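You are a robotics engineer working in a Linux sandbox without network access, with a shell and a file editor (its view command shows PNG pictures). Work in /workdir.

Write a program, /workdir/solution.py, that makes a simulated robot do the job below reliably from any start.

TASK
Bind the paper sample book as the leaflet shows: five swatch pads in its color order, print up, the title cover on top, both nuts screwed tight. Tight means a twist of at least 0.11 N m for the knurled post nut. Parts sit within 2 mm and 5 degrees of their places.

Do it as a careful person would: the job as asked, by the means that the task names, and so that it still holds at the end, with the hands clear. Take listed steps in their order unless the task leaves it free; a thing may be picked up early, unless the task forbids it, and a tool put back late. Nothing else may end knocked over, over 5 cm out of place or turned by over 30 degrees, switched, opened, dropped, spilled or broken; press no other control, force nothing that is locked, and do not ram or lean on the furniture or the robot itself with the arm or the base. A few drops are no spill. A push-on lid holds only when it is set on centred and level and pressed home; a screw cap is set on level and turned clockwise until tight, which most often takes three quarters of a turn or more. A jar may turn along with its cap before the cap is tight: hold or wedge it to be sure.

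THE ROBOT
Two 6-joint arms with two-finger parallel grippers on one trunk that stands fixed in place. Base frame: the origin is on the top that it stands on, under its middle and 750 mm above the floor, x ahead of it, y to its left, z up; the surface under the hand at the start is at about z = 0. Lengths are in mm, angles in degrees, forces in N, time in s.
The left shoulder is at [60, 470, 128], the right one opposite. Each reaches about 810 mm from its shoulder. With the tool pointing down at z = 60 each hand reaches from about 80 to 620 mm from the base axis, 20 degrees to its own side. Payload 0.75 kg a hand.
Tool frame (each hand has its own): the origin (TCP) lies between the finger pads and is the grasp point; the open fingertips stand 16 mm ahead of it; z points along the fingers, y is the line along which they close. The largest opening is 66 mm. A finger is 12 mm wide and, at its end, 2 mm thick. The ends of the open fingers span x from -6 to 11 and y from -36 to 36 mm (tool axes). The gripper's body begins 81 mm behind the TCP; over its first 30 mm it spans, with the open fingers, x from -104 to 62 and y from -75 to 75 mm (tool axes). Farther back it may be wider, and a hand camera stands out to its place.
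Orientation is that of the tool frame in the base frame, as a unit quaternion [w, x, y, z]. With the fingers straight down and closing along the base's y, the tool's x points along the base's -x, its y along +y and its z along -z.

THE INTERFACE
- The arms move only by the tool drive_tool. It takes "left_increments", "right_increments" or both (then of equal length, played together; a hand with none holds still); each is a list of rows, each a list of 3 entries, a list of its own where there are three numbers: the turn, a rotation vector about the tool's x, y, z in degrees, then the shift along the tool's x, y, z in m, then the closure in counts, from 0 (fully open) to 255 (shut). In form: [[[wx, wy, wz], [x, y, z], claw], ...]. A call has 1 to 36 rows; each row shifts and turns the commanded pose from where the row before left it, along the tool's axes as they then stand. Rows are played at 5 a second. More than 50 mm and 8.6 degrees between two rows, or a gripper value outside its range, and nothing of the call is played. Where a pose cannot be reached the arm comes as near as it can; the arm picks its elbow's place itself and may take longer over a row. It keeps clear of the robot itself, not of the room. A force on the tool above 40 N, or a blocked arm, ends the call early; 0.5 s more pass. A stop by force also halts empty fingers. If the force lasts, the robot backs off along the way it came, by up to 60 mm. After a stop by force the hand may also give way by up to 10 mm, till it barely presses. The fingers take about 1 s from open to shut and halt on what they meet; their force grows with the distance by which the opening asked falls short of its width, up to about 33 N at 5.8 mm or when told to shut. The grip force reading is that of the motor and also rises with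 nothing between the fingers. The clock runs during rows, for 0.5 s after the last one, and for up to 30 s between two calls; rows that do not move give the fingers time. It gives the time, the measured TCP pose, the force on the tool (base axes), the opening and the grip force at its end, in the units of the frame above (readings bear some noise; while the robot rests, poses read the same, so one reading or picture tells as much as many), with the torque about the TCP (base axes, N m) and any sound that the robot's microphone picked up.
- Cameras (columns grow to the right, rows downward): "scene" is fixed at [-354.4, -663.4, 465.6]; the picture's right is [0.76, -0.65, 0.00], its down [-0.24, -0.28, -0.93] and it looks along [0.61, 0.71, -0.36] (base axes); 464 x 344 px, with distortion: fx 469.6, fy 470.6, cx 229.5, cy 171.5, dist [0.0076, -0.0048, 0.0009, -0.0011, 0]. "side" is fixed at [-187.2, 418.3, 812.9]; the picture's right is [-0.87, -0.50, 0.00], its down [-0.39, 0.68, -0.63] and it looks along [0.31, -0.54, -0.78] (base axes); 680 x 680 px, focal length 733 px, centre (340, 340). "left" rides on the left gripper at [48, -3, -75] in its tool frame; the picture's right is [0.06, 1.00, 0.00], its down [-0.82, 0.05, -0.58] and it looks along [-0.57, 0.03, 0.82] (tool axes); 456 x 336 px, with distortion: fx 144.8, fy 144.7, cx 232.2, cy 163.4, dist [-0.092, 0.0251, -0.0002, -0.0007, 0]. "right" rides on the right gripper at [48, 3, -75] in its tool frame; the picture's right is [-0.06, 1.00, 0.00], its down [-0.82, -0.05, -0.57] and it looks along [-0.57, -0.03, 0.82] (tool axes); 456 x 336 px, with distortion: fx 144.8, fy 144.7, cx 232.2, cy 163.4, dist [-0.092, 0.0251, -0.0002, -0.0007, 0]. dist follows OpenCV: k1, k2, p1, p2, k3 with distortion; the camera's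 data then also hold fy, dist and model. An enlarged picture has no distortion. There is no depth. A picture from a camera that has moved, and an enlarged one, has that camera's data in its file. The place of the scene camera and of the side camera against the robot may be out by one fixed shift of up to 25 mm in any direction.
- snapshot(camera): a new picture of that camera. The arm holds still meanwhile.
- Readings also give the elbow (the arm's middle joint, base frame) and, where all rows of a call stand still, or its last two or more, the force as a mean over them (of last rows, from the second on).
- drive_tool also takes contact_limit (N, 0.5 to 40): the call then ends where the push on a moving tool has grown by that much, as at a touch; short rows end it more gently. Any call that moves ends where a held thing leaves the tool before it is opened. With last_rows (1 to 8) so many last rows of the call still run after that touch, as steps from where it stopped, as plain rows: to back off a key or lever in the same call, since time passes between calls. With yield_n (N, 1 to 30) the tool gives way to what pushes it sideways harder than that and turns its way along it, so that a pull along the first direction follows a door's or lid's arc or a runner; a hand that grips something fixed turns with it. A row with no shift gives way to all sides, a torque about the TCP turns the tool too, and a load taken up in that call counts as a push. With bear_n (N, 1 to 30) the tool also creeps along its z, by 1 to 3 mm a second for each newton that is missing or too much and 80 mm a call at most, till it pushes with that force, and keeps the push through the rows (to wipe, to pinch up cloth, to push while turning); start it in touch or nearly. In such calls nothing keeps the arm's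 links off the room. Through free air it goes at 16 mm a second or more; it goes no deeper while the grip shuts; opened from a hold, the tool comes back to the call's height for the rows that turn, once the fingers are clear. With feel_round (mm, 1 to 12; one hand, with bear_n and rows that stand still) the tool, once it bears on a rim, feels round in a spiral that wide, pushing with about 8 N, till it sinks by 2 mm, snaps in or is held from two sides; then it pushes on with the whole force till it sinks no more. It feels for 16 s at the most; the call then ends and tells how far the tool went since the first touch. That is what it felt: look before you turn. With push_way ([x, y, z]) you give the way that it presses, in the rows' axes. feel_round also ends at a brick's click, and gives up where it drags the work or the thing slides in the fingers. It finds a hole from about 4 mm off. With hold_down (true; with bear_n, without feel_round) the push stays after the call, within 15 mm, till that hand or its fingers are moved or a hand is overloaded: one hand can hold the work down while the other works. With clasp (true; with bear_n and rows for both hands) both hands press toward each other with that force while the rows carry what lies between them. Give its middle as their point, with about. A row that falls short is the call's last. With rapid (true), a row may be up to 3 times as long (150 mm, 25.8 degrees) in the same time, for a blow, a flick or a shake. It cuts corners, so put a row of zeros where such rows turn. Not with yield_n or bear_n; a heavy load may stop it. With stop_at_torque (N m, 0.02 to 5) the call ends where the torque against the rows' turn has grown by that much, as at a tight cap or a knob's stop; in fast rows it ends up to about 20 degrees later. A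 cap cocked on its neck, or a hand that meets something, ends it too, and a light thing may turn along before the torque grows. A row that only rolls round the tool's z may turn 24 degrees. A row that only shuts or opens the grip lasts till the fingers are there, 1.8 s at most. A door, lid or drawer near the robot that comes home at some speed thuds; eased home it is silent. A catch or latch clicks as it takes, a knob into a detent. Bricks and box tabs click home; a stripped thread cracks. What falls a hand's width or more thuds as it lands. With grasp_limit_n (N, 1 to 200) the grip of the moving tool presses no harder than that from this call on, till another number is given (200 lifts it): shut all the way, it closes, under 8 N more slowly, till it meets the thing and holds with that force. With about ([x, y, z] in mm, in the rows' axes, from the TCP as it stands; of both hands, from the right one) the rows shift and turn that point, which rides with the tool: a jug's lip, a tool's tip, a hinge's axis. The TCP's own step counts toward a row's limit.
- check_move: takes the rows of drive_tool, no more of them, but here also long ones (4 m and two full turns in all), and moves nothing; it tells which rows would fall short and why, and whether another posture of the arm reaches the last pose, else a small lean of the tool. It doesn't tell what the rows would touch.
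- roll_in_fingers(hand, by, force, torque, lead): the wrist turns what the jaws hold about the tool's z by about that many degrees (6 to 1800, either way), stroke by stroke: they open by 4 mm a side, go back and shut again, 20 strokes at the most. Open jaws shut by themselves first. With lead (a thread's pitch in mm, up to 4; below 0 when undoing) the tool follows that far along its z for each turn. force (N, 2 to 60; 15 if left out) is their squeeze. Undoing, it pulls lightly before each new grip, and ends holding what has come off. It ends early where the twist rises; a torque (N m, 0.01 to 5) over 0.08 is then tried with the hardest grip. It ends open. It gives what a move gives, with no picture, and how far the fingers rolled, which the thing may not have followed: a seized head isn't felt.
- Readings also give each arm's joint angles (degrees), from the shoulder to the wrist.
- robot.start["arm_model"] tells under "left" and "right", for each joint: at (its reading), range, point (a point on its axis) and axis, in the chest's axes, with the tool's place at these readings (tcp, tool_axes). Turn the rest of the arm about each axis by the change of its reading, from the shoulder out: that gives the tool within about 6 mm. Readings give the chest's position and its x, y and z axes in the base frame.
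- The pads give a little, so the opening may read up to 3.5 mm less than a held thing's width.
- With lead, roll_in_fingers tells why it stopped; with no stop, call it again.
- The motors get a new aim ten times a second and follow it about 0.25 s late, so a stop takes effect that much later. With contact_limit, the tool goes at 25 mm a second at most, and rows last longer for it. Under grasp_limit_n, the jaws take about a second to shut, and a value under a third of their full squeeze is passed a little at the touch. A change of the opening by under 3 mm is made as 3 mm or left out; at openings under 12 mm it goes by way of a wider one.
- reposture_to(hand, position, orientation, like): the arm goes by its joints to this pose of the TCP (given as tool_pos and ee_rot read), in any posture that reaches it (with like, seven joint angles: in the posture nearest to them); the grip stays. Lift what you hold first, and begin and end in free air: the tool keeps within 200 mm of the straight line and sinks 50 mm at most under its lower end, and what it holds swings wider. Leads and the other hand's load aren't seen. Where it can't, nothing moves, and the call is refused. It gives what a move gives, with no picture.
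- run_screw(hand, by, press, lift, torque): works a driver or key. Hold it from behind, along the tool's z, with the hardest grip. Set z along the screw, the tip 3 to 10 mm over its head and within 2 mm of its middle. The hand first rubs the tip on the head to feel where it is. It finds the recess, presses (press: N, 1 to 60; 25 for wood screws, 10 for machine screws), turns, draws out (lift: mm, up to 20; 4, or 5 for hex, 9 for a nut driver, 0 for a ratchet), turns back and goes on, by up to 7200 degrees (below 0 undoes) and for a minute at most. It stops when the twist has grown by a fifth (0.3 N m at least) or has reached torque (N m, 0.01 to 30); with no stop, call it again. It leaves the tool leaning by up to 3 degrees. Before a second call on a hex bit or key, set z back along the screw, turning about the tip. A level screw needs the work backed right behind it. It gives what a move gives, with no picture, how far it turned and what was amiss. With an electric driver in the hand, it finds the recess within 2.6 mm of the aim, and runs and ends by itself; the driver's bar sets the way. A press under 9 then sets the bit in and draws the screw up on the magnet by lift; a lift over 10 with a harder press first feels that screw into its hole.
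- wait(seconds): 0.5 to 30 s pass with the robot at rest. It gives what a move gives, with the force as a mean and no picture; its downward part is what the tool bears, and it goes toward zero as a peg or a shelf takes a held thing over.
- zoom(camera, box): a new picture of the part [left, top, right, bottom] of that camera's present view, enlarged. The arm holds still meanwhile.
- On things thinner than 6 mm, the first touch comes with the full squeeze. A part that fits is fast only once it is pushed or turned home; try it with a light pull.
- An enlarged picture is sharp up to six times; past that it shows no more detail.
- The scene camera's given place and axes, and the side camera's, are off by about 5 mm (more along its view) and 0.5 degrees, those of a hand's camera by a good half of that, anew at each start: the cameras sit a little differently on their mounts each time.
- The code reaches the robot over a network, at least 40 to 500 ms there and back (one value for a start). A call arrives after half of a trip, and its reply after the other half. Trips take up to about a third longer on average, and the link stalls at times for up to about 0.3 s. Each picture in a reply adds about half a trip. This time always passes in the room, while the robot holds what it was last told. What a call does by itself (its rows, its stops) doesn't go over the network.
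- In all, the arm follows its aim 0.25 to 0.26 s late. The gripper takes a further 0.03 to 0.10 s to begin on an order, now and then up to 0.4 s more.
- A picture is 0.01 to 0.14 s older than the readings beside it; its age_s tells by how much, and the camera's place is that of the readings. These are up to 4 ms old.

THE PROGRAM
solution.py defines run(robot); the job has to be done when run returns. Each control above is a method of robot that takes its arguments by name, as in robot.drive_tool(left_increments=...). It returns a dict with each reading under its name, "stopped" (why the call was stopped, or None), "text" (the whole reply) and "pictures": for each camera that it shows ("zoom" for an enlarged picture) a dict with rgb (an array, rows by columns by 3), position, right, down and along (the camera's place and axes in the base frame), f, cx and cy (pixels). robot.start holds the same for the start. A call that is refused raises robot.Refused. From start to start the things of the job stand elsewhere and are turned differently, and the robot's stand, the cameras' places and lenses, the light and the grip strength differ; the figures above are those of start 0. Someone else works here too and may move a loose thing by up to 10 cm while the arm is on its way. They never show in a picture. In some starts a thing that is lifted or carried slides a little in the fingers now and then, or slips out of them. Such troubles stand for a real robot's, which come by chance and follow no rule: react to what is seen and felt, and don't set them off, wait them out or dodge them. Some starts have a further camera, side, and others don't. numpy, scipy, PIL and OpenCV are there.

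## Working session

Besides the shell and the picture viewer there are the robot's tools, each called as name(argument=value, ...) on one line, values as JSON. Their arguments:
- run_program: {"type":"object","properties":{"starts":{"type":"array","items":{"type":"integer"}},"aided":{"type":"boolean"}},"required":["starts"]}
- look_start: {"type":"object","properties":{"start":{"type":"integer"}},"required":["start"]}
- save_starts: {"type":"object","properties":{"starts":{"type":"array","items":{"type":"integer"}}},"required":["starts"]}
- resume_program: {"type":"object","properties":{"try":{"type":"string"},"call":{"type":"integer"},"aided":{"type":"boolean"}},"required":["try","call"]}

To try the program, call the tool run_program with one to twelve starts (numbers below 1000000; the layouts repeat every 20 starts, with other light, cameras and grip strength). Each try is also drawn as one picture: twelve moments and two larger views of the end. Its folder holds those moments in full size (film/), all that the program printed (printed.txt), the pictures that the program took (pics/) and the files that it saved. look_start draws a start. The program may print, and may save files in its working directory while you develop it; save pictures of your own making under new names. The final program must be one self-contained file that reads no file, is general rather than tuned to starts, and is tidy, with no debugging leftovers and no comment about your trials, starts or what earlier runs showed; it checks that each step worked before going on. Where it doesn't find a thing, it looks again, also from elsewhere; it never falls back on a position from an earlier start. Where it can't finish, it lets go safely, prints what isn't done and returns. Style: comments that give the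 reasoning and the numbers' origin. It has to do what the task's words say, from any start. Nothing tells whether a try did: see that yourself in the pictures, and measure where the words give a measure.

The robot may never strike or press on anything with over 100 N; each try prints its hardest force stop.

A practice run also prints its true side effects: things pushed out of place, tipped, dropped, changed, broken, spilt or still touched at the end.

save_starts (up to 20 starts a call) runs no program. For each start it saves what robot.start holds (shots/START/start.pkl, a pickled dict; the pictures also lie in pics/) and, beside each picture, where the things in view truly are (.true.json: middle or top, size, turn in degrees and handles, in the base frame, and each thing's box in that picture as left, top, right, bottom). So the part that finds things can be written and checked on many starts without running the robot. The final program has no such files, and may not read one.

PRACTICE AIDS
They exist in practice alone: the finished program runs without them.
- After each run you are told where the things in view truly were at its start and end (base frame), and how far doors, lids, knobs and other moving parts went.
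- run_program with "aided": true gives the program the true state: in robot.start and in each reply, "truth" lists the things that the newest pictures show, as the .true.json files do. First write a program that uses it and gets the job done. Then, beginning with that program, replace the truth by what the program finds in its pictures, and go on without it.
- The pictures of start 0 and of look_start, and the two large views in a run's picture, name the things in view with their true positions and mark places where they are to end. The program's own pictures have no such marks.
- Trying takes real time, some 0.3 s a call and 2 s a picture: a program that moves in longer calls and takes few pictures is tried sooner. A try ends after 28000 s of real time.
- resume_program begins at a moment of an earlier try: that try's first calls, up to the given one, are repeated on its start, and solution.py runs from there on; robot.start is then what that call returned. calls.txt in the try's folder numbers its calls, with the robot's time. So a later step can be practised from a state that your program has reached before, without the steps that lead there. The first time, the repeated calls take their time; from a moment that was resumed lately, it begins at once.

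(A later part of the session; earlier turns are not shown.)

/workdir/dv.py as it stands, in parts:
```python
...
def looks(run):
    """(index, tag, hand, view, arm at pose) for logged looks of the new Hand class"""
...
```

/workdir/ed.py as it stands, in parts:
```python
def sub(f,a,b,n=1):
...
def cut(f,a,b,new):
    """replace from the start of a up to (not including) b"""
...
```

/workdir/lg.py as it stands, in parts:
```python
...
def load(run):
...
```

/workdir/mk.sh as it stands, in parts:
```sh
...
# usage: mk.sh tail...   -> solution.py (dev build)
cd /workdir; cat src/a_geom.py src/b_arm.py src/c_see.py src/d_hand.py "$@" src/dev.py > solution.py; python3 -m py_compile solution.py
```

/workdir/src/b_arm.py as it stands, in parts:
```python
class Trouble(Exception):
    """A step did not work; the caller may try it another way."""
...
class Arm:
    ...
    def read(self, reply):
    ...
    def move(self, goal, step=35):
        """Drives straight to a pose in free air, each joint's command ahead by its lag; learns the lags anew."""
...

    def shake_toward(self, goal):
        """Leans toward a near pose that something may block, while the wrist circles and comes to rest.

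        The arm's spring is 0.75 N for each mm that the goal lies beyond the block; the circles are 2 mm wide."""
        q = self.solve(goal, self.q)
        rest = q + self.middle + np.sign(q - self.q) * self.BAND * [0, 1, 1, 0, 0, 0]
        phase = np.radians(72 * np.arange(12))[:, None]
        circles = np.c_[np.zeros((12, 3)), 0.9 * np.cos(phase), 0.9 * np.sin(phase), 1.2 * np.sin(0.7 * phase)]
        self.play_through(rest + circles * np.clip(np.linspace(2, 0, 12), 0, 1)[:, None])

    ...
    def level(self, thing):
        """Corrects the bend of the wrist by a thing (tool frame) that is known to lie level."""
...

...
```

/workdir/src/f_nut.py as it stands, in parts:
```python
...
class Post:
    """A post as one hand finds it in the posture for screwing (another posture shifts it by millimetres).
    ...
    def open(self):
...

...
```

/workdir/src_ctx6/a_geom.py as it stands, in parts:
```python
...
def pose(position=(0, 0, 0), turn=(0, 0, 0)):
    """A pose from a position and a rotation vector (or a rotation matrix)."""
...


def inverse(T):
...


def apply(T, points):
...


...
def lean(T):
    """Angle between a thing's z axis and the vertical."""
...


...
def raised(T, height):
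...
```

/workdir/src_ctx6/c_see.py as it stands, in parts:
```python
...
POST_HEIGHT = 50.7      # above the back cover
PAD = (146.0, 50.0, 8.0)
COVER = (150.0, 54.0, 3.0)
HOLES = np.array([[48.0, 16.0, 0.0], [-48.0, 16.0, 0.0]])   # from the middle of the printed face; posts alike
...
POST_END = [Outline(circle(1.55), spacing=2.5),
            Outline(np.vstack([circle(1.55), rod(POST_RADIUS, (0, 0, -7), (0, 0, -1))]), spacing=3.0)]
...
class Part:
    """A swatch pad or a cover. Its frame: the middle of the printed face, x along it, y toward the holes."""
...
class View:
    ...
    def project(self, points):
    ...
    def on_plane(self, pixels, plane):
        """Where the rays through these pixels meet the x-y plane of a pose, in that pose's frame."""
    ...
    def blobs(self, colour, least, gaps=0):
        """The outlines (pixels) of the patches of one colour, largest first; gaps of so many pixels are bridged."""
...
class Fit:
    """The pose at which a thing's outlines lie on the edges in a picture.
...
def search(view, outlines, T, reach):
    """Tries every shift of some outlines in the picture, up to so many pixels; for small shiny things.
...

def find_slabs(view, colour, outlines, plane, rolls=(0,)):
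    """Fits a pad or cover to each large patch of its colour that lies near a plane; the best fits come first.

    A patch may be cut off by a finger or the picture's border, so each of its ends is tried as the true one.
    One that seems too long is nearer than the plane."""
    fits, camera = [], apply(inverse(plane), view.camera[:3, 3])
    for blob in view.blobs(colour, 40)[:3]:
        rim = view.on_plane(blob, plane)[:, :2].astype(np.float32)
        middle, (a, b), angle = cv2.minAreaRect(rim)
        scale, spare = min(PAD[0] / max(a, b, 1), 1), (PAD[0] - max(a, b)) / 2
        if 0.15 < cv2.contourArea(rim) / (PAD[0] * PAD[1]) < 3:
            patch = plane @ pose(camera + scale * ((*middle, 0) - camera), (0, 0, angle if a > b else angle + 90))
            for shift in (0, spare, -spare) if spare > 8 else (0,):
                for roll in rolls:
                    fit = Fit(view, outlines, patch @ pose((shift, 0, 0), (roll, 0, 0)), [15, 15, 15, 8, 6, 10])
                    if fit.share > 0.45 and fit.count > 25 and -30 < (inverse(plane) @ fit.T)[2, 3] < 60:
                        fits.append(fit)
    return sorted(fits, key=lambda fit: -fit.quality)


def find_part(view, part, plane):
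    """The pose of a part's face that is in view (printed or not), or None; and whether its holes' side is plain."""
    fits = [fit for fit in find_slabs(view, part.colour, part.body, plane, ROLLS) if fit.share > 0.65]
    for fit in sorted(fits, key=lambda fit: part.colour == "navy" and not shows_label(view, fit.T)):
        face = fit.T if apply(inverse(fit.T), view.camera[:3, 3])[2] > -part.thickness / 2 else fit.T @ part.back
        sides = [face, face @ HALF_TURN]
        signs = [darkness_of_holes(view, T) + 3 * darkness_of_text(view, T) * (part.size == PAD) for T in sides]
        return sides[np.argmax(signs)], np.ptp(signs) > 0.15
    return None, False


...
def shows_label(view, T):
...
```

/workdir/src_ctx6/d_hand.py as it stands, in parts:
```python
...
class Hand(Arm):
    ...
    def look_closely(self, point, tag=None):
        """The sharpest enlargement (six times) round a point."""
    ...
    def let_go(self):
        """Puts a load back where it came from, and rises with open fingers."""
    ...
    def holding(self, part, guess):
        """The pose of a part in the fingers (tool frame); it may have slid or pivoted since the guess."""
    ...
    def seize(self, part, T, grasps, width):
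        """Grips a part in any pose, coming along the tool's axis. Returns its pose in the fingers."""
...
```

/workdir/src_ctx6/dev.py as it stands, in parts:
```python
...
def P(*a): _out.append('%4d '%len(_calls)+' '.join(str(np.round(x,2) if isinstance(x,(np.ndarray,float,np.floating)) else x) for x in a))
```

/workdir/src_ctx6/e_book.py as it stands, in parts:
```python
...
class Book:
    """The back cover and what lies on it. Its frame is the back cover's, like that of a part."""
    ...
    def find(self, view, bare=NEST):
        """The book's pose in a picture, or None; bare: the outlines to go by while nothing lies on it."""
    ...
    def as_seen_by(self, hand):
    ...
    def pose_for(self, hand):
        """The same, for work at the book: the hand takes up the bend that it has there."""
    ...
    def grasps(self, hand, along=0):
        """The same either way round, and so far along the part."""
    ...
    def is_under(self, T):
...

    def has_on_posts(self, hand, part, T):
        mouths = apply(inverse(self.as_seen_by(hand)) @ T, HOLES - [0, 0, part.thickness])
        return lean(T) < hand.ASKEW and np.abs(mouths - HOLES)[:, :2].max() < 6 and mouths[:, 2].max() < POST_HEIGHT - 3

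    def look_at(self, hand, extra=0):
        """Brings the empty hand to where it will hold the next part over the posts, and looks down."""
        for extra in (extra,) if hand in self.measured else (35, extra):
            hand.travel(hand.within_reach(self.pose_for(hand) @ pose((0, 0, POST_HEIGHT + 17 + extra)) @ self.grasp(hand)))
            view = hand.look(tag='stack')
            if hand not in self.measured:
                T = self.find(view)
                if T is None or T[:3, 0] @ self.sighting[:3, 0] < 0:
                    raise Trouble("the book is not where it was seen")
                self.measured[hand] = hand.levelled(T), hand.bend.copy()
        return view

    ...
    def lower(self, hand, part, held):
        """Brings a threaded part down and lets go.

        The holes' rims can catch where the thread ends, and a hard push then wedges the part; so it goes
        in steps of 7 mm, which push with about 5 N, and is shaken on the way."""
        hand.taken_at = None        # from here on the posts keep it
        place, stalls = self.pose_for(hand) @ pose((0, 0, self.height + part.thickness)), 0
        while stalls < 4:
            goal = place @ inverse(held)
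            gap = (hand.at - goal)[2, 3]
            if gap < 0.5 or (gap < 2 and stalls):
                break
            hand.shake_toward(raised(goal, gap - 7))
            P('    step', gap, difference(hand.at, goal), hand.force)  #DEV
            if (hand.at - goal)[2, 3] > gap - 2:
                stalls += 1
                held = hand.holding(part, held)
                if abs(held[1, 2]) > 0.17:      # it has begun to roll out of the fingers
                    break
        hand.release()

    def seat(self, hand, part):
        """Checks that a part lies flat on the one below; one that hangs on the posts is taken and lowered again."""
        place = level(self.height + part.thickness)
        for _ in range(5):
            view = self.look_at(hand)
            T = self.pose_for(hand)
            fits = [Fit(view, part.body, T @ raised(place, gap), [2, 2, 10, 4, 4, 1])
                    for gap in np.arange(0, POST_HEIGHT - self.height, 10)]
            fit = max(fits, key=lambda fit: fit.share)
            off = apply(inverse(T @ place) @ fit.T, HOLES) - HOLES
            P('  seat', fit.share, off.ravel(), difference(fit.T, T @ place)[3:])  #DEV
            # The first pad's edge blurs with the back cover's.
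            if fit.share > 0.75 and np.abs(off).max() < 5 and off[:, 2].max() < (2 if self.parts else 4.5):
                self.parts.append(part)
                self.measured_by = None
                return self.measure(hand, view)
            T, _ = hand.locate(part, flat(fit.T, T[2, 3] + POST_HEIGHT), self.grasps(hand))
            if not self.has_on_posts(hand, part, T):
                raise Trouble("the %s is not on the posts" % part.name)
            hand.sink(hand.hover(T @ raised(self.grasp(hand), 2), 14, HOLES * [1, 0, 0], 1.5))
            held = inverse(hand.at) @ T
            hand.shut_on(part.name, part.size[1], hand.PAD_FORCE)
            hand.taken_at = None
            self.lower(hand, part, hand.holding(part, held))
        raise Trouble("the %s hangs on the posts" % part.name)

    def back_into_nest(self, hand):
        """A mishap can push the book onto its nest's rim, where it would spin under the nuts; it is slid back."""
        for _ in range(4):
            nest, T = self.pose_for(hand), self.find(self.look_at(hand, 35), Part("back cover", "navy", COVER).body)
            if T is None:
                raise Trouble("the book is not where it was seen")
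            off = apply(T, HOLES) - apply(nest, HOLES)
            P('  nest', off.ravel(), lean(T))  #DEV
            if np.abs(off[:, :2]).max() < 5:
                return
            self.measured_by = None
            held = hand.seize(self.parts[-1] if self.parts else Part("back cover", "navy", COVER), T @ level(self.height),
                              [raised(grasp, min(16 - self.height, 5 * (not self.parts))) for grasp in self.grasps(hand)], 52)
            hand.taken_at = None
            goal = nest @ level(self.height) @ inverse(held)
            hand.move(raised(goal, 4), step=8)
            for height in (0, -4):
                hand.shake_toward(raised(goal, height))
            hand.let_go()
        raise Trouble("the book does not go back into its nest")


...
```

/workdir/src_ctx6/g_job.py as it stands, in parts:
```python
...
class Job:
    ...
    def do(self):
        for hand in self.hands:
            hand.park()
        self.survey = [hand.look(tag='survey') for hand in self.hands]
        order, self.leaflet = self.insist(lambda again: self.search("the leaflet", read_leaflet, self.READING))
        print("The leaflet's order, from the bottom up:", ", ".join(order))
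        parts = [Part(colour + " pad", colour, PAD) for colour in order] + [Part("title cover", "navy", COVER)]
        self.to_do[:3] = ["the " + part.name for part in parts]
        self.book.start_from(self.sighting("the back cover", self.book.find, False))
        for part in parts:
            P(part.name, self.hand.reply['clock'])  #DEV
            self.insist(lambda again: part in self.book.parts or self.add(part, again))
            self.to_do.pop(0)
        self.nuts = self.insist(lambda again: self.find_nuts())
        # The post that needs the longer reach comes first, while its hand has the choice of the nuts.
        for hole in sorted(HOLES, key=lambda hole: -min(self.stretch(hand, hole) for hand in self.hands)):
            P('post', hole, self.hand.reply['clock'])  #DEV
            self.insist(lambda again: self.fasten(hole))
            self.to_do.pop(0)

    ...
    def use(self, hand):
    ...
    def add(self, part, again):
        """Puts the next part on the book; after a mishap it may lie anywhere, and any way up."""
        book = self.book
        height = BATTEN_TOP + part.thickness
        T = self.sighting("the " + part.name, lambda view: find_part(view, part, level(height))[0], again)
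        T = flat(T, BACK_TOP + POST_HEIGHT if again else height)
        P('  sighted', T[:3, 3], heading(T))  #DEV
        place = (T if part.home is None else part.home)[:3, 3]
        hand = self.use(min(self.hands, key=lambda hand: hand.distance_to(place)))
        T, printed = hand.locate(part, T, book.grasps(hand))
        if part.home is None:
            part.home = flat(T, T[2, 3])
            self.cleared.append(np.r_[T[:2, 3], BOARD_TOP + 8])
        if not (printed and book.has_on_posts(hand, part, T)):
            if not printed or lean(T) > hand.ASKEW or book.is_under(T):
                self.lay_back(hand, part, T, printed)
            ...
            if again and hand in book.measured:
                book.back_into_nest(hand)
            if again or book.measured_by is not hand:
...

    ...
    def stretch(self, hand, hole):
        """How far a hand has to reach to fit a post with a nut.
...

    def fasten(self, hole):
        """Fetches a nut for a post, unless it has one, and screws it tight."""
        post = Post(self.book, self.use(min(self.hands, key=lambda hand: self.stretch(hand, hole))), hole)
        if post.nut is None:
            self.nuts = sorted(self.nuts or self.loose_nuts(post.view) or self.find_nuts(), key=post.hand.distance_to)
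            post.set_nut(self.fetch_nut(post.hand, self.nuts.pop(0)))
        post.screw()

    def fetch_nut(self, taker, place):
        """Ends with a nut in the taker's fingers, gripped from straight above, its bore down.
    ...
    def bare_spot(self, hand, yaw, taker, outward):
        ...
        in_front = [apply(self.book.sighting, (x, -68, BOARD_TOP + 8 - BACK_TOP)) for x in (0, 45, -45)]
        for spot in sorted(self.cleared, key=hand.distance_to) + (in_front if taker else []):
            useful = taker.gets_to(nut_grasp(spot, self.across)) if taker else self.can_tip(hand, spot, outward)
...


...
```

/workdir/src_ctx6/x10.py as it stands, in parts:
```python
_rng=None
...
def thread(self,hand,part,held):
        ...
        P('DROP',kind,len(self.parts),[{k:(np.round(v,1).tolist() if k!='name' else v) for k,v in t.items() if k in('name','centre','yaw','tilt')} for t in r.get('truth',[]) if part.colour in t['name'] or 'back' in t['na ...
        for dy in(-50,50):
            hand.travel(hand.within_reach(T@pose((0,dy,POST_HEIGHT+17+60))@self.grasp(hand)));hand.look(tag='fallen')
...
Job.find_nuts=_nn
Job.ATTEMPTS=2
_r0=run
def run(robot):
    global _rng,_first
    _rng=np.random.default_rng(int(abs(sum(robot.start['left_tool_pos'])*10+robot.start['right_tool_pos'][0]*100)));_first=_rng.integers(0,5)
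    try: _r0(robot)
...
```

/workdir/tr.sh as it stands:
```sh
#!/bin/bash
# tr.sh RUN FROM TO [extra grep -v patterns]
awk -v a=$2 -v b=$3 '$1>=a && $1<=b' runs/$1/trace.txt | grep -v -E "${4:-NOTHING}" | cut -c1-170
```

```bash
cd /workdir && python3 - <<'E'
from ed import *
sub('b_arm.py','def shake_toward(self, goal):','def shake_toward(self, goal, width=1.0):')
sub('b_arm.py','rest + circles * np.clip','rest + width * circles * np.clip')
E
cat > src/x13.py <<'E'

class Enough(Exception): pass
_lower=Book.lower
def lower(self,hand,part,held):
    if len(self.parts) in (0,3):
        rng=np.random.default_rng(5)
        place0=self.pose_for(hand)@level(self.height+part.thickness);res={}
        for trial in range(12):
            off=rng.normal(0,0.7,2)
            for S in 'ABCD':
                goal=pose((*off,0))@place0@inverse(held)
                top=46-self.height
                hand.shake_toward(raised(goal,top+1),0.3)
                stalls,bias=0,np.zeros(3)
                for k in range(7):
                    gap=(hand.at-goal)[2,3]
                    if gap<top-5.2: break
                    if S in 'BD' and k: bias[:2]=np.clip(bias[:2]-(hand.at-goal)[:2,3],-4,4)
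                    hand.shake_toward(pose(bias)@raised(goal,gap-7),1+0.4*min(k,3)*(S in 'CD'))
                res.setdefault(S,[]).append(k)
        P('RES',part.name,res)
        if len(self.parts)==3:
            hand.taken_at=None;hand.let_go();raise Enough()
    _lower(self,hand,part,hand.holding(part,held))
Book.lower=lower
_r0=run
def run(robot):
    try: _r0(robot)
    except Enough: pass
E
./mk.sh src/e_book.py src/f_nut.py src/g_job.py src/x13.py
```

```text
(no output)
```

run_program(starts=[204,216], aided=true)

```text
start 204: the program ran to its end; ended at 1390 s after 684 calls; force stops 0; side effects: none; picture: runs/034_start204/film.png
truly, at the start (base frame, mm): purple swatch pad middle [372.0, 240.0, 24.0], turned -87.0 degrees; green swatch pad middle [202.0, 231.0, 24.0], turned -87.0 degrees; yellow swatch pad middle [228.0, -219.0, 24.0], turned -87.0 degrees; orange swatch pad middle [398.0, -209.0, 24.0], turned 93.0 degrees; red swatch pad middle [287.0, 236.0, 24.0], turned 93.0 degrees; title cover middle [385.0, 16.0, 21.0], turned -87.0 degrees; knurled post nut middle [159.0, -105.0, 7.0], turned -148.0 degrees; knurled post nut middle [186.0, -57.0, 19.0], turned -168.0 degrees; back cover middle [275.0, 10.0, 38.0], turned -87.0 degrees; sample book board middle [300.0, 11.0, 10.0], turned -87.0 degrees; white swatch pad middle [313.0, -214.0, 24.0], turned -87.0 degrees; leaflet middle [572.0, -8.0, 133.0], turned -88.0 degrees
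truly, at the end (base frame, mm): purple swatch pad middle [373.0, 244.0, 27.0], turned -84.0 degrees; green swatch pad middle [202.0, 233.0, 24.0], turned -87.0 degrees; yellow swatch pad middle [227.0, -216.0, 24.0], turned -87.0 degrees; orange swatch pad middle [397.0, -206.0, 24.0], turned 93.0 degrees; red swatch pad middle [286.0, 238.0, 24.0], turned 93.0 degrees; title cover middle [384.0, 18.0, 21.0], turned -87.0 degrees; knurled post nut middle [159.0, -105.0, 7.0], turned -148.0 degrees; knurled post nut middle [185.0, -54.0, 19.0], turned -168.0 degrees; white swatch pad middle [312.0, -211.0, 24.0], turned -87.0 degrees; back cover middle [374.0, 244.0, 46.0], turned -84.0 degrees; sample book board middle [299.0, 14.0, 10.0], turned -87.0 degrees; leaflet middle [572.0, -8.0, 133.0], turned -88.0 degrees
The leaflet's order, from the bottom up: purple, green, yellow, orange, red
A step has to be done again: the purple pad is not on the posts
A step has to be done again: the purple pad is not where it was seen
A step has to be done again: the purple pad is not where it was seen
A step has to be done again: the purple pad is not on the posts
A step has to be done again: the book is not where it was seen
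A step has to be done again: the book is not where it was seen
A step has to be done again: the book is not where it was seen
A step has to be done again: the book is not where it was seen
Giving up: no success in 8 attempts
Not done: the purple pad, the green pad, the yellow pad, the orange pad, the red pad, the title cover, one nut, the other nut

start 216: the program ran to its end; ended at 1128 s after 527 calls; force stops 0; side effects: none; picture: runs/034_start216/film.png
truly, at the start (base frame, mm): purple swatch pad middle [322.0, 190.0, 24.0], turned -87.0 degrees; green swatch pad middle [152.0, 181.0, 24.0], turned -87.0 degrees; yellow swatch pad middle [178.0, -269.0, 24.0], turned -87.0 degrees; orange swatch pad middle [348.0, -259.0, 24.0], turned 93.0 degrees; red swatch pad middle [237.0, 186.0, 24.0], turned 93.0 degrees; title cover middle [335.0, -34.0, 21.0], turned -87.0 degrees; knurled post nut middle [86.0, -61.0, 7.0], turned -136.0 degrees; knurled post nut middle [112.0, -157.0, 9.0], turned 100.0 degrees; leaflet middle [532.0, 89.0, 133.0], turned -87.0 degrees; white swatch pad middle [263.0, -264.0, 24.0], turned -87.0 degrees; sample book board middle [250.0, -39.0, 10.0], turned -87.0 degrees; back cover middle [225.0, -40.0, 38.0], turned -87.0 degrees; tied bouquet middle [513.0, 622.0, 221.0], turned -90.0 degrees
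truly, at the end (base frame, mm): purple swatch pad middle [321.0, 184.0, 27.0], turned -85.0 degrees; green swatch pad middle [153.0, 178.0, 24.0], turned -87.0 degrees; yellow swatch pad middle [179.0, -271.0, 24.0], turned -87.0 degrees; orange swatch pad middle [349.0, -261.0, 24.0], turned 93.0 degrees; red swatch pad middle [238.0, 183.0, 24.0], turned 93.0 degrees; title cover middle [336.0, -36.0, 21.0], turned -87.0 degrees; knurled post nut middle [86.0, -61.0, 7.0], turned -136.0 degrees; knurled post nut middle [112.0, -157.0, 9.0], turned 100.0 degrees; white swatch pad middle [264.0, -266.0, 24.0], turned -87.0 degrees; back cover middle [321.0, 184.0, 46.0], turned -85.0 degrees; sample book board middle [251.0, -41.0, 10.0], turned -87.0 degrees; leaflet middle [532.0, 89.0, 133.0], turned -87.0 degrees; tied bouquet middle [513.0, 622.0, 221.0], turned -90.0 degrees
The leaflet's order, from the bottom up: purple, green, yellow, orange, red
A step has to be done again: the purple pad is not on the posts
A step has to be done again: the purple pad is not on the posts
A step has to be done again: the book is not where it was seen
A step has to be done again: the book is not where it was seen
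A step has to be done again: the book is not where it was seen
A step has to be done again: the book is not where it was seen
A step has to be done again: the book is not where it was seen
A step has to be done again: the book is not where it was seen
Giving up: no success in 8 attempts
Not done: the purple pad, the green pad, the yellow pad, the orange pad, the red pad, the title cover, one nut, the other nut
```

```bash
cd /workdir && grep -h -E "RES|TROUBLE" runs/034*/trace.txt
```

```text
 146 RES purple pad {'A': [1, 3, 1, 1, 1, 1, 1, 0, 0, 0, 1, 0], 'B': [1, 1, 1, 1, 1, 0, 1, 0, 0, 0, 0, 0], 'C': [1, 1, 1, 1, 1, 1, 1, 1, 0, 0, 0, 0], 'D': [1, 1, 1, 1, 1, 1, 1, 0, 0, 0, 0, 0]}
 189 TROUBLE the purple pad is not on the posts
 379 RES purple pad {'A': [6, 1, 1, 1, 1, 0, 1, 0, 0, 0, 0, 0], 'B': [2, 1, 4, 1, 1, 0, 0, 0, 0, 0, 0, 0], 'C': [2, 1, 1, 0, 1, 0, 0, 0, 0, 0, 0, 0], 'D': [1, 1, 2, 0, 1, 0, 0, 0, 0, 0, 0, 0]}
 415 TROUBLE the purple pad is not where it was seen
 428 TROUBLE the purple pad is not where it was seen
 638 RES purple pad {'A': [6, 1, 1, 1, 1, 0, 1, 1, 1, 1, 1, 0], 'B': [1, 1, 2, 1, 1, 0, 0, 1, 1, 0, 0, 0], 'C': [1, 1, 1, 1, 1, 0, 0, 1, 1, 1, 0, 0], 'D': [1, 1, 1, 1, 1, 0, 0, 1, 1, 0, 0, 0]}
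 681 TROUBLE the purple pad is not on the posts
 726 TROUBLE the book is not where it was seen
 748 TROUBLE the book is not where it was seen
 770 TROUBLE the book is not where it was seen
 792 TROUBLE the book is not where it was seen
 154 RES purple pad {'A': [1, 1, 1, 1, 1, 0, 1, 0, 0, 1, 1, 0], 'B': [1, 1, 1, 2, 1, 0, 0, 1, 0, 0, 0, 0], 'C': [2, 1, 1, 1, 1, 0, 0, 0, 1, 0, 0, 0], 'D': [1, 1, 3, 2, 0, 0, 0, 1, 0, 0, 0, 0]}
 200 TROUBLE the purple pad is not on the posts
 413 RES purple pad {'A': [1, 2, 2, 1, 0, 1, 0, 1, 0, 0, 1, 1], 'B': [6, 1, 1, 1, 1, 2, 0, 0, 0, 0, 2, 1], 'C': [4, 2, 1, 0, 2, 1, 1, 0, 0, 1, 0, 1], 'D': [1, 1, 1, 1, 1, 3, 1, 0, 0, 1, 0, 1]}
 450 TROUBLE the purple pad is not on the posts
 499 TROUBLE the book is not where it was seen
 523 TROUBLE the book is not where it was seen
 545 TROUBLE the book is not where it was seen
 567 TROUBLE the book is not where it was seen
 589 TROUBLE the book is not where it was seen
 614 TROUBLE the book is not where it was seen
```

```bash
cd /workdir && ./tr.sh 034_start204 146 240 "hover|held|touch|  in " | cut -c1-130; python3 t20.py 034_start204 purple,back 100 260;  ./tr.sh 034_start216 154 200 "hover|held|touch|  in " | cut -c1-130; python3 t20.py 034_start216 purple,back 100 260
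```

```text
 146 RES purple pad {'A': [1, 3, 1, 1, 1, 1, 1, 0, 0, 0, 1, 0], 'B': [1, 1, 1, 1, 1, 0, 1, 0, 0, 0, 0, 0], 'C': [1, 1, 1, 1, 1, 1,
 150     step 43.26 [ 7.38  2.24 30.26 -1.22 -0.63  0.95] [-1.4  0.5  0.9]
 151     step 30.26 [ 8.38  2.44 15.16 -1.14 -0.4   0.88] [ 0.5 -2.4  0.2]
 152     step 15.16 [ 8.78  1.64  8.96 -1.61 -0.75  1.34] [ 2.7 -5.7 14.2]
 153     step 8.96 [ 9.78  0.94  8.56 -2.   -1.17  1.35] [-0.8 -1.  13.3]
 157     step 8.56 [10.04  0.75  8.46 -2.23 -1.27  1.11] [-1.7  1.7 14.7]
 161     step 8.46 [10.24  0.65  8.46 -2.18 -1.27  1.09] [-1.1 -1.  14. ]
 165     step 8.47 [10.42  0.65  8.47 -2.33 -1.25  1.11] [-1.5  1.6 14.6]
 173   seat 0.31 [ 4.2   4.75 58.29  4.5   4.25 50.7 ] [-4.43 -4.34  0.47]
 178   part [ 15.59   5.13 -28.42   2.2   25.16   2.7 ] True False 25.26
 183   part [ -4.25   2.56 -11.32  -2.26 -32.23  -1.15] True True 7.06
 189   part [ 5.54 -1.69  2.77  0.54  7.04 -0.88] True True 0.0
 189 TROUBLE the purple pad is not on the posts
 194   sighted [297.2   19.89  65.2 ] -86.46
 198   part [ 5.21 21.09  0.29 -2.13 47.32 -0.69] True False 47.37
 202   part [  7.13 -23.09 -19.35   2.7  -61.14   1.17] True True 13.83
 206   part [ -8.6   -6.43 -16.07  -0.29  13.83  -1.94] True True 0.0
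 211   part [-1.47  1.85 -2.41 -0.54 -4.66  0.3 ] True True 4.69
 217   seize 0.96 [-2.5  -0.48  0.28  0.66  0.29 -0.59]
 222   grip 50.6 22.5
 238   nest [27.76  2.4   3.86 24.    2.25  3.58] 0.59
148 held purple s [282.0, 12.0, 62.0] -86.0 6
148 held back cov [284.0, 11.0, 43.0] -86.0 5
155 held purple s [285.0, 10.0, 27.0] -86.0 2
155 held back cov [285.0, 10.0, 42.0] -86.0 0
172 stack purple s [294.0, 12.0, 23.0] -85.0 0
172 stack back cov [294.0, 12.0, 42.0] -85.0 0
237 stack purple s [374.0, 239.0, 24.0] -85.0 0
237 stack back cov [301.0, 12.0, 42.0] -84.0 0
256 stack back cov [276.0, 9.0, 38.0] -87.0 0
 154 RES purple pad {'A': [1, 1, 1, 1, 1, 0, 1, 0, 0, 1, 1, 0], 'B': [1, 1, 1, 2, 1, 0, 0, 1, 0, 0, 0, 0], 'C': [2, 1, 1, 1, 1, 0,
 158     step 38.91 [ 0.66  1.7  22.01 -0.78 -1.17 -0.05] [ 1.  -4.9 -3.2]
 159     step 22.01 [ 5.36 -1.    7.71 -1.09 -1.51  0.04] [0.1 1.1 0.9]
 160     step 7.71 [ 6.16 -1.    4.21 -1.49 -2.09 -0.01] [-2.   9.5 12.8]
 161     step 4.21 [ 6.56 -1.1   4.01 -1.72 -2.16  0.15] [-3.4 12.1 16.9]
 165     step 4.11 [ 6.74 -0.84  4.11 -1.67 -2.18  0.26] [-4.  12.8 18.5]
 169     step 4.07 [ 7.13 -0.89  4.07 -1.86 -2.25  0.24] [-2.7 14.  15.5]
 173     step 4.04 [ 7.84 -1.28  4.04 -2.   -2.13  0.32] [-3.9 13.1 17.4]
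 183   seat 0.29 [ 0.16  1.31 40.72  0.28  2.35 45.37] [ 2.81 -0.49 -0.63]
 187   part [10.93 45.28 19.14 -1.13 52.64 -1.05] False False 52.65
 191   part [ 14.39 -42.33 -28.    -1.01 -70.23   4.66] False True 17.93
 195   part [ -8.19  -3.04 -29.43   3.38  17.61  -3.81] True True 0.0
 200   part [-2.75 -0.06 -1.48  0.55 -7.29  0.17] True True 7.31
 200 TROUBLE the purple pad is not on the posts
156 held purple s [228.0, -41.0, 58.0] -87.0 6
156 held back cov [229.0, -41.0, 41.0] -87.0 5
163 held purple s [232.0, -42.0, 23.0] -87.0 2
163 held back cov [232.0, -41.0, 42.0] -87.0 1
182 stack purple s [239.0, -41.0, 21.0] -89.0 5
182 stack back cov [237.0, -40.0, 41.0] -89.0 5
245 stack purple s [323.0, 189.0, 24.0] -85.0 0
245 stack back cov [242.0, -40.0, 41.0] -89.0 6
```

```bash
cd /workdir && python3 t20.py 027_start216 knurled 940 1200 | grep -v " 64.0\]" | head -12; ./tr.sh 027_start216 990 1130 "hover|touch|track|tip|nutfit|bore" | cut -c1-110
```

```text
941 bare knurled  [112.0, -157.0, 9.0] 100.0 87
972 nutnear knurled  [48.0, -137.0, 9.0] 90.0 87
1035 nutwide knurled  [181.0, -266.0, 20.0] 3.0 87
1081 nutwide knurled  [187.0, -256.0, 19.0] 33.0 0
1105 heldnut knurled  [245.0, -89.0, 97.0] 125.0 0
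1111 post knurled  [248.0, -87.0, 97.0] 125.0 5
1122 heldnut knurled  [246.0, -88.0, 69.0] 123.0 0
 992   spot [  38.01 -130.34   13.  ] 1
1001   spot [  36.39 -129.61   13.  ] 1
1003   nut [  40.75 -129.09    5.14] [-1.   -0.01  0.04] right
1015   near [0.68 1.59 0.9 ]
1019   grip 15.9 27.4
1036   spot [ 179.43 -259.23   13.  ] 1
1045   spot [ 178.76 -258.89   13.  ] 1
1047   nut [ 178.69 -260.23   17.34] [-0.06  1.    0.06] right
1058   near [-1.34  1.09 -1.18]
1062   grip 16.8 26.7
1082   spot [ 185.72 -249.1    13.  ] 1
1084   nut [ 185.23 -250.1    16.89] [-0.01  0.01  1.  ] right
1096   near [-1.84  0.11  1.26]
1101   grip 16.9 26.4
1106     heldnut [ 1.87 -0.69 11.56] 1.01 16.9
1123     heldnut [ 1.8  -0.64 11.54] 0.68 16.9
1123   on post 2.72 [-0.18  0.32 -2.72] [ 1.4  4.  -1.5]
1130   nut at [243.33 -80.41  66.67] depth 2.89 in tool [-0.15  0.11 11.63]
```

```bash
cd /workdir && cat > t32.py <<'E'
from lg import *
import glob,sys
for run in [g[5:-8] for g in sorted(glob.glob('runs/%s*/log.pkl'%sys.argv[1]))]:
    try: D=load(run)
    except Exception: continue
    if 'truth' not in D['start']: continue
    last={};nuts=[t['centre'] for t in D['start']['truth'] if 'nut' in t['name']]
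    for t in D['start']['truth']: last[t['name']]=np.array(t['centre'])
    out=[];shut=False
    for i,(n,k,r) in enumerate(D['calls']):
        if n=='drive_tool' and min(r['left_gripper_width'],r['right_gripper_width'])<56 and max(r['left_grip_force'],r['right_grip_force'])>8:
            h='left' if r['left_grip_force']>8 else 'right';p=np.array(r[h+'_tool_pos'])
            for key in list(last):
                if np.linalg.norm((last[key]-p)[:2])<30 and 'board' not in key and 'back' not in key: del last[key]
            if r[h+'_gripper_width']<20: nuts=None
        if n=='zoom':
            for t in r.get('truth',[]):
                c=np.array(t['centre'])
                if 'nut' in t['name']:
                    if nuts and min(np.linalg.norm(c-x) for x in nuts)>8: out.append((i,'nut',t['centre']));nuts.append(c)
                elif t['name'] in last and np.linalg.norm(c-last[t['name']])>8: out.append((i,t['name'][:8],last[t['name']].tolist(),t['centre'],t['yaw']));last[t['name']]=c
    if out: print(run,out[:3])
E
python3 t32.py 0[012]; grep -h -E "has moved|does not lie|not where|no nut" runs/02[0-7]*/printed.txt | sort | uniq -c
```

```text
      4 A step has to be done again: no nut is where one was seen
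      7 A step has to be done again: the green pad is not where it was seen
      8 A step has to be done again: the nut has moved
      8 A step has to be done again: the orange pad is not where it was seen
      2 A step has to be done again: the red pad is not where it was seen
      1 A step has to be done again: the title cover is not where it was seen
      1 A step has to be done again: the yellow pad is not where it was seenTraceback (most recent call last):
  File "/workdir/t32.py", line 10, in <module>
    for i,(n,k,r) in enumerate(D['calls']):
                               ~^^^^^^^^^
KeyError: 'calls'
```

```bash
cd /workdir && sed -i "s/if 'truth' not in D\['start'\]: continue/if 'calls' not in D or 'truth' not in D['start']: continue/" t32.py && python3 t32.py 0[012] | cut -c1-200; ls runs/0[012]*/log.pkl | wc -l
```

```text
008_start110 [(67, 'nut', [161.0, -14.0, 19.0])]
008_start117 [(63, 'nut', [70.0, -92.0, 7.0])]
47Traceback (most recent call last):
  File "/workdir/t32.py", line 11, in <module>
    if n=='drive_tool' and min(r['left_gripper_width'],r['right_gripper_width'])<56 and max(r['left_grip_force'],r['right_grip_force'])>8:
                               ~^^^^^^^^^^^^^^^^^^^^^^
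TypeError: string indices must be integers, not 'str'
```

```bash
cd /workdir && sed -i "s/^        if n=='drive_tool' and min/        if not isinstance(r,dict): continue\n        if n=='drive_tool' and min/; s/if r\[h+'_gripper_width'\]<20: nuts=None/if r[h+'_gripper_width']<20: nuts=[x for x in nuts if np.linalg.norm((x-p)[:2])>20]/; s/if nuts and min(np.linalg.norm(c-x) for x in nuts)>8:/if nuts and c[2]<25 and abs(c[1])<200 and min(np.linalg.norm(c-x) for x in nuts)>8:/" t32.py && python3 t32.py 0[012] | cut -c1-200
```

```text
008_start110 [(67, 'nut', [161.0, -14.0, 19.0])]
008_start117 [(63, 'nut', [70.0, -92.0, 7.0])]
025_start213 [(243, 'back cov', [275.0, -40.0, 38.0], [294.0, -40.0, 41.0], -87.0)]
027_start216 [(972, 'nut', [48.0, -137.0, 9.0])]
```

```bash
cd /workdir && python3 - <<'E'
from ed import *
# lower: lean against the drift, wider circles
sub('e_book.py','''        place, stalls = self.pose_for(hand) @ pose((0, 0, self.height + part.thickness)), 0
        while stalls < 4:''','''        place, stalls, against = self.pose_for(hand) @ level(self.height + part.thickness), 0, np.zeros(3)
        while stalls < 5:''')
sub('e_book.py','''            hand.shake_toward(raised(goal, gap - 7))
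''','''            hand.shake_toward(pose(against) @ raised(goal, gap - 7), 1 + 0.4 * min(stalls, 3) * against.any())
''')
sub('e_book.py','''            if (hand.at - goal)[2, 3] > gap - 2:
                stalls += 1
                held = hand.holding(part, held)
                if abs(held[1, 2]) > 0.17:      # it has begun to roll out of the fingers
                    break
''','''            if (hand.at - goal)[2, 3] < gap - 2:
                against = np.zeros(3)
                continue
            # A blocked arm also pushes outward, which keeps the rim on its ledge; the next step leans against that.
            stalls, against = stalls + 1, np.clip(against - (hand.at - goal)[:3, 3], -4, 4) * [1, 1, 0]
            held = hand.holding(part, held)
            if abs(held[1, 2]) > 0.17:          # it has begun to roll out of the fingers
                break
''')
cut('e_book.py','    def has_on_posts','    def look_at','''    def has_on_posts(self, hand, part, T):
        """Whether a part at that pose is threaded; the play in its holes lets it hang by 12 degrees."""
        mouths = apply(inverse(self.as_seen_by(hand)) @ T, HOLES - [0, 0, part.thickness])
        return lean(T) < 13.5 and np.abs(mouths - HOLES)[:, :2].max() < 6 and mouths[:, 2].max() < POST_HEIGHT - 3

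    def has_slid_with(self, hand, T):
        """Whether the posts stand out of a part that lies off its place: then the whole book has moved."""
        depth = self.as_seen_by(hand)[2, 3] + POST_HEIGHT + 2 - T[2, 3]
        return (self.is_under(T) and lean(T) < hand.ASKEW and depth > 4
                and all(search_tip(hand, T @ pose(hole + [0, 0, depth]))[1] > 0.45 for hole in HOLES))

''')
sub('e_book.py','''            if not self.has_on_posts(hand, part, T):
                raise Trouble("the %s is not on the posts" % part.name)
''','''            if not self.has_on_posts(hand, part, T):
                if not self.has_slid_with(hand, T):
                    raise Trouble("the %s is not on the posts" % part.name)
                self.slide(hand, part, T, self.height + part.thickness)
                continue
''')
cut('e_book.py','    def back_into_nest',None,'''    def keep_in_nest(self, hand):
        """A mishap can push the book onto its nest's rim, where it would spin under the nuts; it is slid back."""
        top = self.parts[-1] if self.parts else Part("back cover", "navy", COVER)
        for _ in range(4):
            nest, T = self.pose_for(hand), self.find(self.look_at(hand, 35), top.body)
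            if T is None:
                raise Trouble("the book is not where it was seen")
            off = apply(T, HOLES) - apply(nest, HOLES)
            P('  nest', off.ravel(), lean(T))  #DEV
            if np.abs(off[:, :2]).max() < 5:
                return
            self.slide(hand, top, T @ level(self.height), self.height)
        raise Trouble("the book does not go back into its nest")

    def slide(self, hand, top, T, height):
        """Grips the book low down by its top part, which is at pose T and at that height in it, and takes it to the nest."""
        goal, self.measured_by = self.as_seen_by(hand) @ level(height), None
        held = hand.seize(top, T, [raised(grasp, min(16 - height, 0) if height else 5) for grasp in self.grasps(hand)], 52)
        hand.taken_at = None
        hand.move(raised(goal @ inverse(held), 4), step=8)
        for above in (0, -4):
            hand.shake_toward(raised(goal @ inverse(held), above))
        hand.let_go()


def search_tip(hand, tip):
    """How far a post's tip lies from that pose, in its level plane; and how plain it is (0.6 to 0.8 as a rule)."""
    view = hand.look_closely(tip[:3, 3], 'post')
    shift, score = search(view, POST_END, tip, 26)
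    P('    tip', score, shift)  #DEV
    return view.on_plane(view.project(tip[:3, 3]) + shift, tip), score


def find_tip(hand, tip):
    off, score = search_tip(hand, tip)
    return off * (score > 0.35)
''')
sub('g_job.py','book.back_into_nest(hand)','book.keep_in_nest(hand)')
sub('g_job.py','self.insist(lambda again: self.fasten(hole))','self.insist(lambda again: self.fasten(hole, again))')
sub('g_job.py','''            self.to_do.pop(0)

    def insist''','''            self.to_do.pop(0)
        self.insist(lambda again: self.book.keep_in_nest(self.hand))

    def insist''')
sub('g_job.py','''    def fasten(self, hole):''','''    def fasten(self, hole, again):''')
sub('g_job.py','''        post = Post(self.book, self.use(min(self.hands, key=lambda hand: self.stretch(hand, hole))), hole)
''','''        hand = self.use(min(self.hands, key=lambda hand: self.stretch(hand, hole)))
        if again and hand in self.book.measured:
            self.book.keep_in_nest(hand)
        post = Post(self.book, hand, hole)
''')
sub('g_job.py','key=post.hand.distance_to)','key=hand.distance_to)');sub('g_job.py','self.fetch_nut(post.hand,','self.fetch_nut(hand,')
cut('c_see.py','def find_slabs','def find_part','''def find_slabs(view, colour, outlines, plane, rolls=(0,)):
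    """Fits a pad or cover to each large patch of its colour that lies near a plane; the best fits come first.

    A patch that seems too long is nearer than the plane. One that seems too short is further, or else it is
    cut off by a finger or the picture's border, so each of its ends is tried as the true one."""
    fits, camera = [], apply(inverse(plane), view.camera[:3, 3])
    for blob in view.blobs(colour, 40)[:3]:
        rim = view.on_plane(blob, plane)[:, :2].astype(np.float32)
        middle, (a, b), angle = cv2.minAreaRect(rim)
        if not 0.15 < cv2.contourArea(rim) / (PAD[0] * PAD[1]) < 3:
            continue
        spare = (PAD[0] - max(a, b)) / 2
        for scale, shift in [(PAD[0] / max(a, b), 0)] + [(1, shift) for shift in (0, spare, -spare) if spare > 8]:
            patch = plane @ pose(camera + scale * ((*middle, 0) - camera), (0, 0, angle if a > b else angle + 90))
            for roll in rolls:
                fit = Fit(view, outlines, patch @ pose((shift, 0, 0), (roll, 0, 0)), [15, 15, 15, 8, 6, 10])
                if fit.share > 0.45 and fit.count > 25 and fit.T[2, 3] > -15 and abs((inverse(plane) @ fit.T)[2, 3]) < 60:
                    fits.append(fit)
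    return sorted(fits, key=lambda fit: -fit.quality)


''')
sub('c_see.py','''    for fit in sorted(fits, key=lambda fit: part.colour == "navy" and not shows_label(view, fit.T)):
''','''    if part.colour == "navy":       # the label tells it from the back cover, unless it has fallen on its face
        fits = [fit for fit in fits if shows_label(view, fit.T)] + (fits if part.home is not None else [])
    for fit in fits:
''')
E
cat dv.py | head -30; sed -n 1,25p t25.py
```

```text
from lg import *
import os
np.set_printoptions(suppress=True,precision=2,linewidth=200)
for f in ('a_geom','b_arm','c_see'): exec(open(f'src/{f}.py').read())
def camera(p): return pose(p['position'],Rotation.from_matrix(np.array([p['right'],p['down'],p['along']]).T).as_matrix())
class FakeRobot:
    def __init__(s,start): s.start=start
def mount_of(st,h):
    w,x,y,z=st[h+'_ee_rot'];return inverse(pose(st[h+'_tool_pos'],Rotation.from_quat([x,y,z,w]).as_matrix()))@camera(st['pictures'][h])
def draw(view,outlines,T,im=None,s=2,col=(0,255,0)):
    if im is None:
        im=cv2.resize(view.rgb.astype(np.uint8),None,fx=s,fy=s,interpolation=cv2.INTER_CUBIC)
        m=cv2.resize(view.hidden,None,fx=s,fy=s,interpolation=cv2.INTER_NEAREST)>0;im[m]=im[m]//2+np.uint8([0,40,60])
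    for o in outlines:
        p,n=o.samples(view,T)
        for u in view.project(apply(T,p)):
            if abs(u).max()<3000: cv2.circle(im,tuple(np.round(((u+.5)*s-.5)*8).astype(int).tolist()),6,col,-1,cv2.LINE_AA,3)
    return im
STARTS=(101,105,107,110,111,112,116,117)
def looks(run):
    """(index, tag, hand, view, arm at pose) for logged looks of the new Hand class"""
    D=load(run);out=[];A={h:Arm(FakeRobot(D['start']),h) for h in('left','right')}
    for i,(n,k,r) in enumerate(D['calls']):
        if n=='zoom':
            note=D['calls'][i-1][1];a=A[k['camera']];tag,q,bend,mount,width=note[:5];a.bend=bend
            at=a.forward(q);v=View(r['pictures']['zoom'],at@mount)
            for f in fingers(width-3): v.hide(apply(at,f.corners+[1.5,0,1.5]))
            out.append(dict(i=i,tag=tag,hand=a.hand,v=v,at=at,q=q,bend=bend,mount=mount,width=width,pic=r['pictures']['zoom']))
    return {o['i']:o for o in out}
def crop(v,point,r=24,s=10,raw=None):
from dv import *
import glob,sys
for run in sorted(glob.glob('runs/%s_*'%sys.argv[1])):
    D=load(run[5:]);out={'left':[],'right':[]};prev={}
    for i,(n,k,r) in enumerate(D['calls']):
        if n=='zoom':
            tag,q,bend=D['calls'][i-1][1][:3];h=k['camera']
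            if tag=='still': out[h].append('P(%.1f,%.1f)'%tuple(bend[3:5]))
            if tag=='held' and prev.get(h)=='still':
                t=[t['tilt'] for t in r.get('truth',[]) if t['centre'][2]>70 and ('pad' in t['name'] or 'title' in t['name'])]
                out[h].append('B(%.1f,%.1f)t%s'%(*bend[3:5],t[0] if t else '?'))
            prev[h]=tag
    for h in out: print(run[14:],h[0],' '.join(out[h][:8]))
```

```bash
cd /workdir && cat > t33.py <<'E'
from dv import *
import glob,sys,collections,time
old={};[exec(open(f'src_ctx6/{f}.py').read(),old) for f in('a_geom','c_see')]
st=collections.Counter();tt=collections.Counter()
for run in [g[5:-8] for p in sys.argv[1:] for g in sorted(glob.glob('runs/%s*/log.pkl'%p))]:
    D=load(run)
    for i,o in looks(run).items():
        if o['tag'] not in('survey','fallen','part'): continue
        tr=[t for t in D['calls'][i][2]['truth'] if ('pad' in t['name'] and 'white' not in t['name']) or 'cover' in t['name']]
        if o['tag']!='survey': tr=sorted([t for t in tr if 'back' not in t['name'] and np.linalg.norm((t['centre']-o['at'][:3,3])[:2])<70],key=lambda t:-t['centre'][2])[:1]
        for t in tr:
            c=t['name'].split()[0];part=Part(c,'navy',COVER) if c=='title' else Part(c,c,PAD);part.home=None if o['tag']=='survey' else 1
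            r=[]
            for w,G in(('old',old),('new',globals())):
                t0=time.time();T=G['find_back_cover'](o['v']) if c=='back' else G['find_part'](o['v'],part,level(28 if o['tag']=='survey' else 65))[0];tt[w]+=time.time()-t0
                r.append('none' if T is None else 'ok' if np.linalg.norm((T[:3,3]-t['centre'])[:2])<(45 if o['tag']=='survey' else 22) and abs(lean(T)-min(t['tilt'],180-t['tilt']))<(90 if o['tag']=='survey' else 12) else 'bad')
            st[o['tag'],c=='back',*r]+=1
            if r[0]!='bad' and r[1]=='bad': print(run,i,o['tag'],c,t['centre'],t['tilt'],T[:3,3],lean(T))
for k in sorted(st): print(k,st[k])
print(tt)
E
(python3 t33.py 025 034 > /tmp/a.txt &  python3 t33.py 027 > /tmp/b.txt; wait); cat /tmp/a.txt /tmp/b.txt
```

```text
025_start215 82 fallen purple [225.0, -40.0, 19.0] 0 [227.45 -45.82  33.27] 13.72973927355412
('fallen', False, 'bad', 'bad') 2
('fallen', False, 'bad', 'ok') 8
('fallen', False, 'ok', 'bad') 1
('fallen', False, 'ok', 'ok') 19
('part', False, 'bad', 'bad') 8
('part', False, 'bad', 'ok') 91
('part', False, 'none', 'none') 2
('part', False, 'none', 'ok') 1
('part', False, 'ok', 'ok') 17
('survey', False, 'bad', 'bad') 1
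('survey', False, 'bad', 'none') 5
('survey', False, 'none', 'none') 48
('survey', False, 'ok', 'ok') 54
('survey', True, 'none', 'none') 5
('survey', True, 'none', 'ok') 1
('survey', True, 'ok', 'ok') 12
Counter({'new': 47.47379469871521, 'old': 38.59076976776123})
('part', False, 'bad', 'bad') 1
('part', False, 'bad', 'ok') 114
('part', False, 'ok', 'ok') 13
('survey', False, 'bad', 'bad') 1
('survey', False, 'bad', 'none') 4
('survey', False, 'none', 'none') 43
('survey', False, 'ok', 'ok') 48
('survey', True, 'none', 'none') 3
('survey', True, 'ok', 'ok') 13
Counter({'new': 47.92462182044983, 'old': 38.33687162399292})
```

```bash
cd /workdir && python3 - <<'E'
from ed import *
sub('x10.py','Job.ATTEMPTS=2','Job.ATTEMPTS=6')
cut('x10.py','        for dy in(-50,50):','        raise Trouble(','')
sub('x10.py','_first=_rng.integers(0,5)','_first=_rng.integers(0,3)')
E
./mk.sh src/e_book.py src/f_nut.py src/g_job.py src/x10.py
```

```text
(no output)
```

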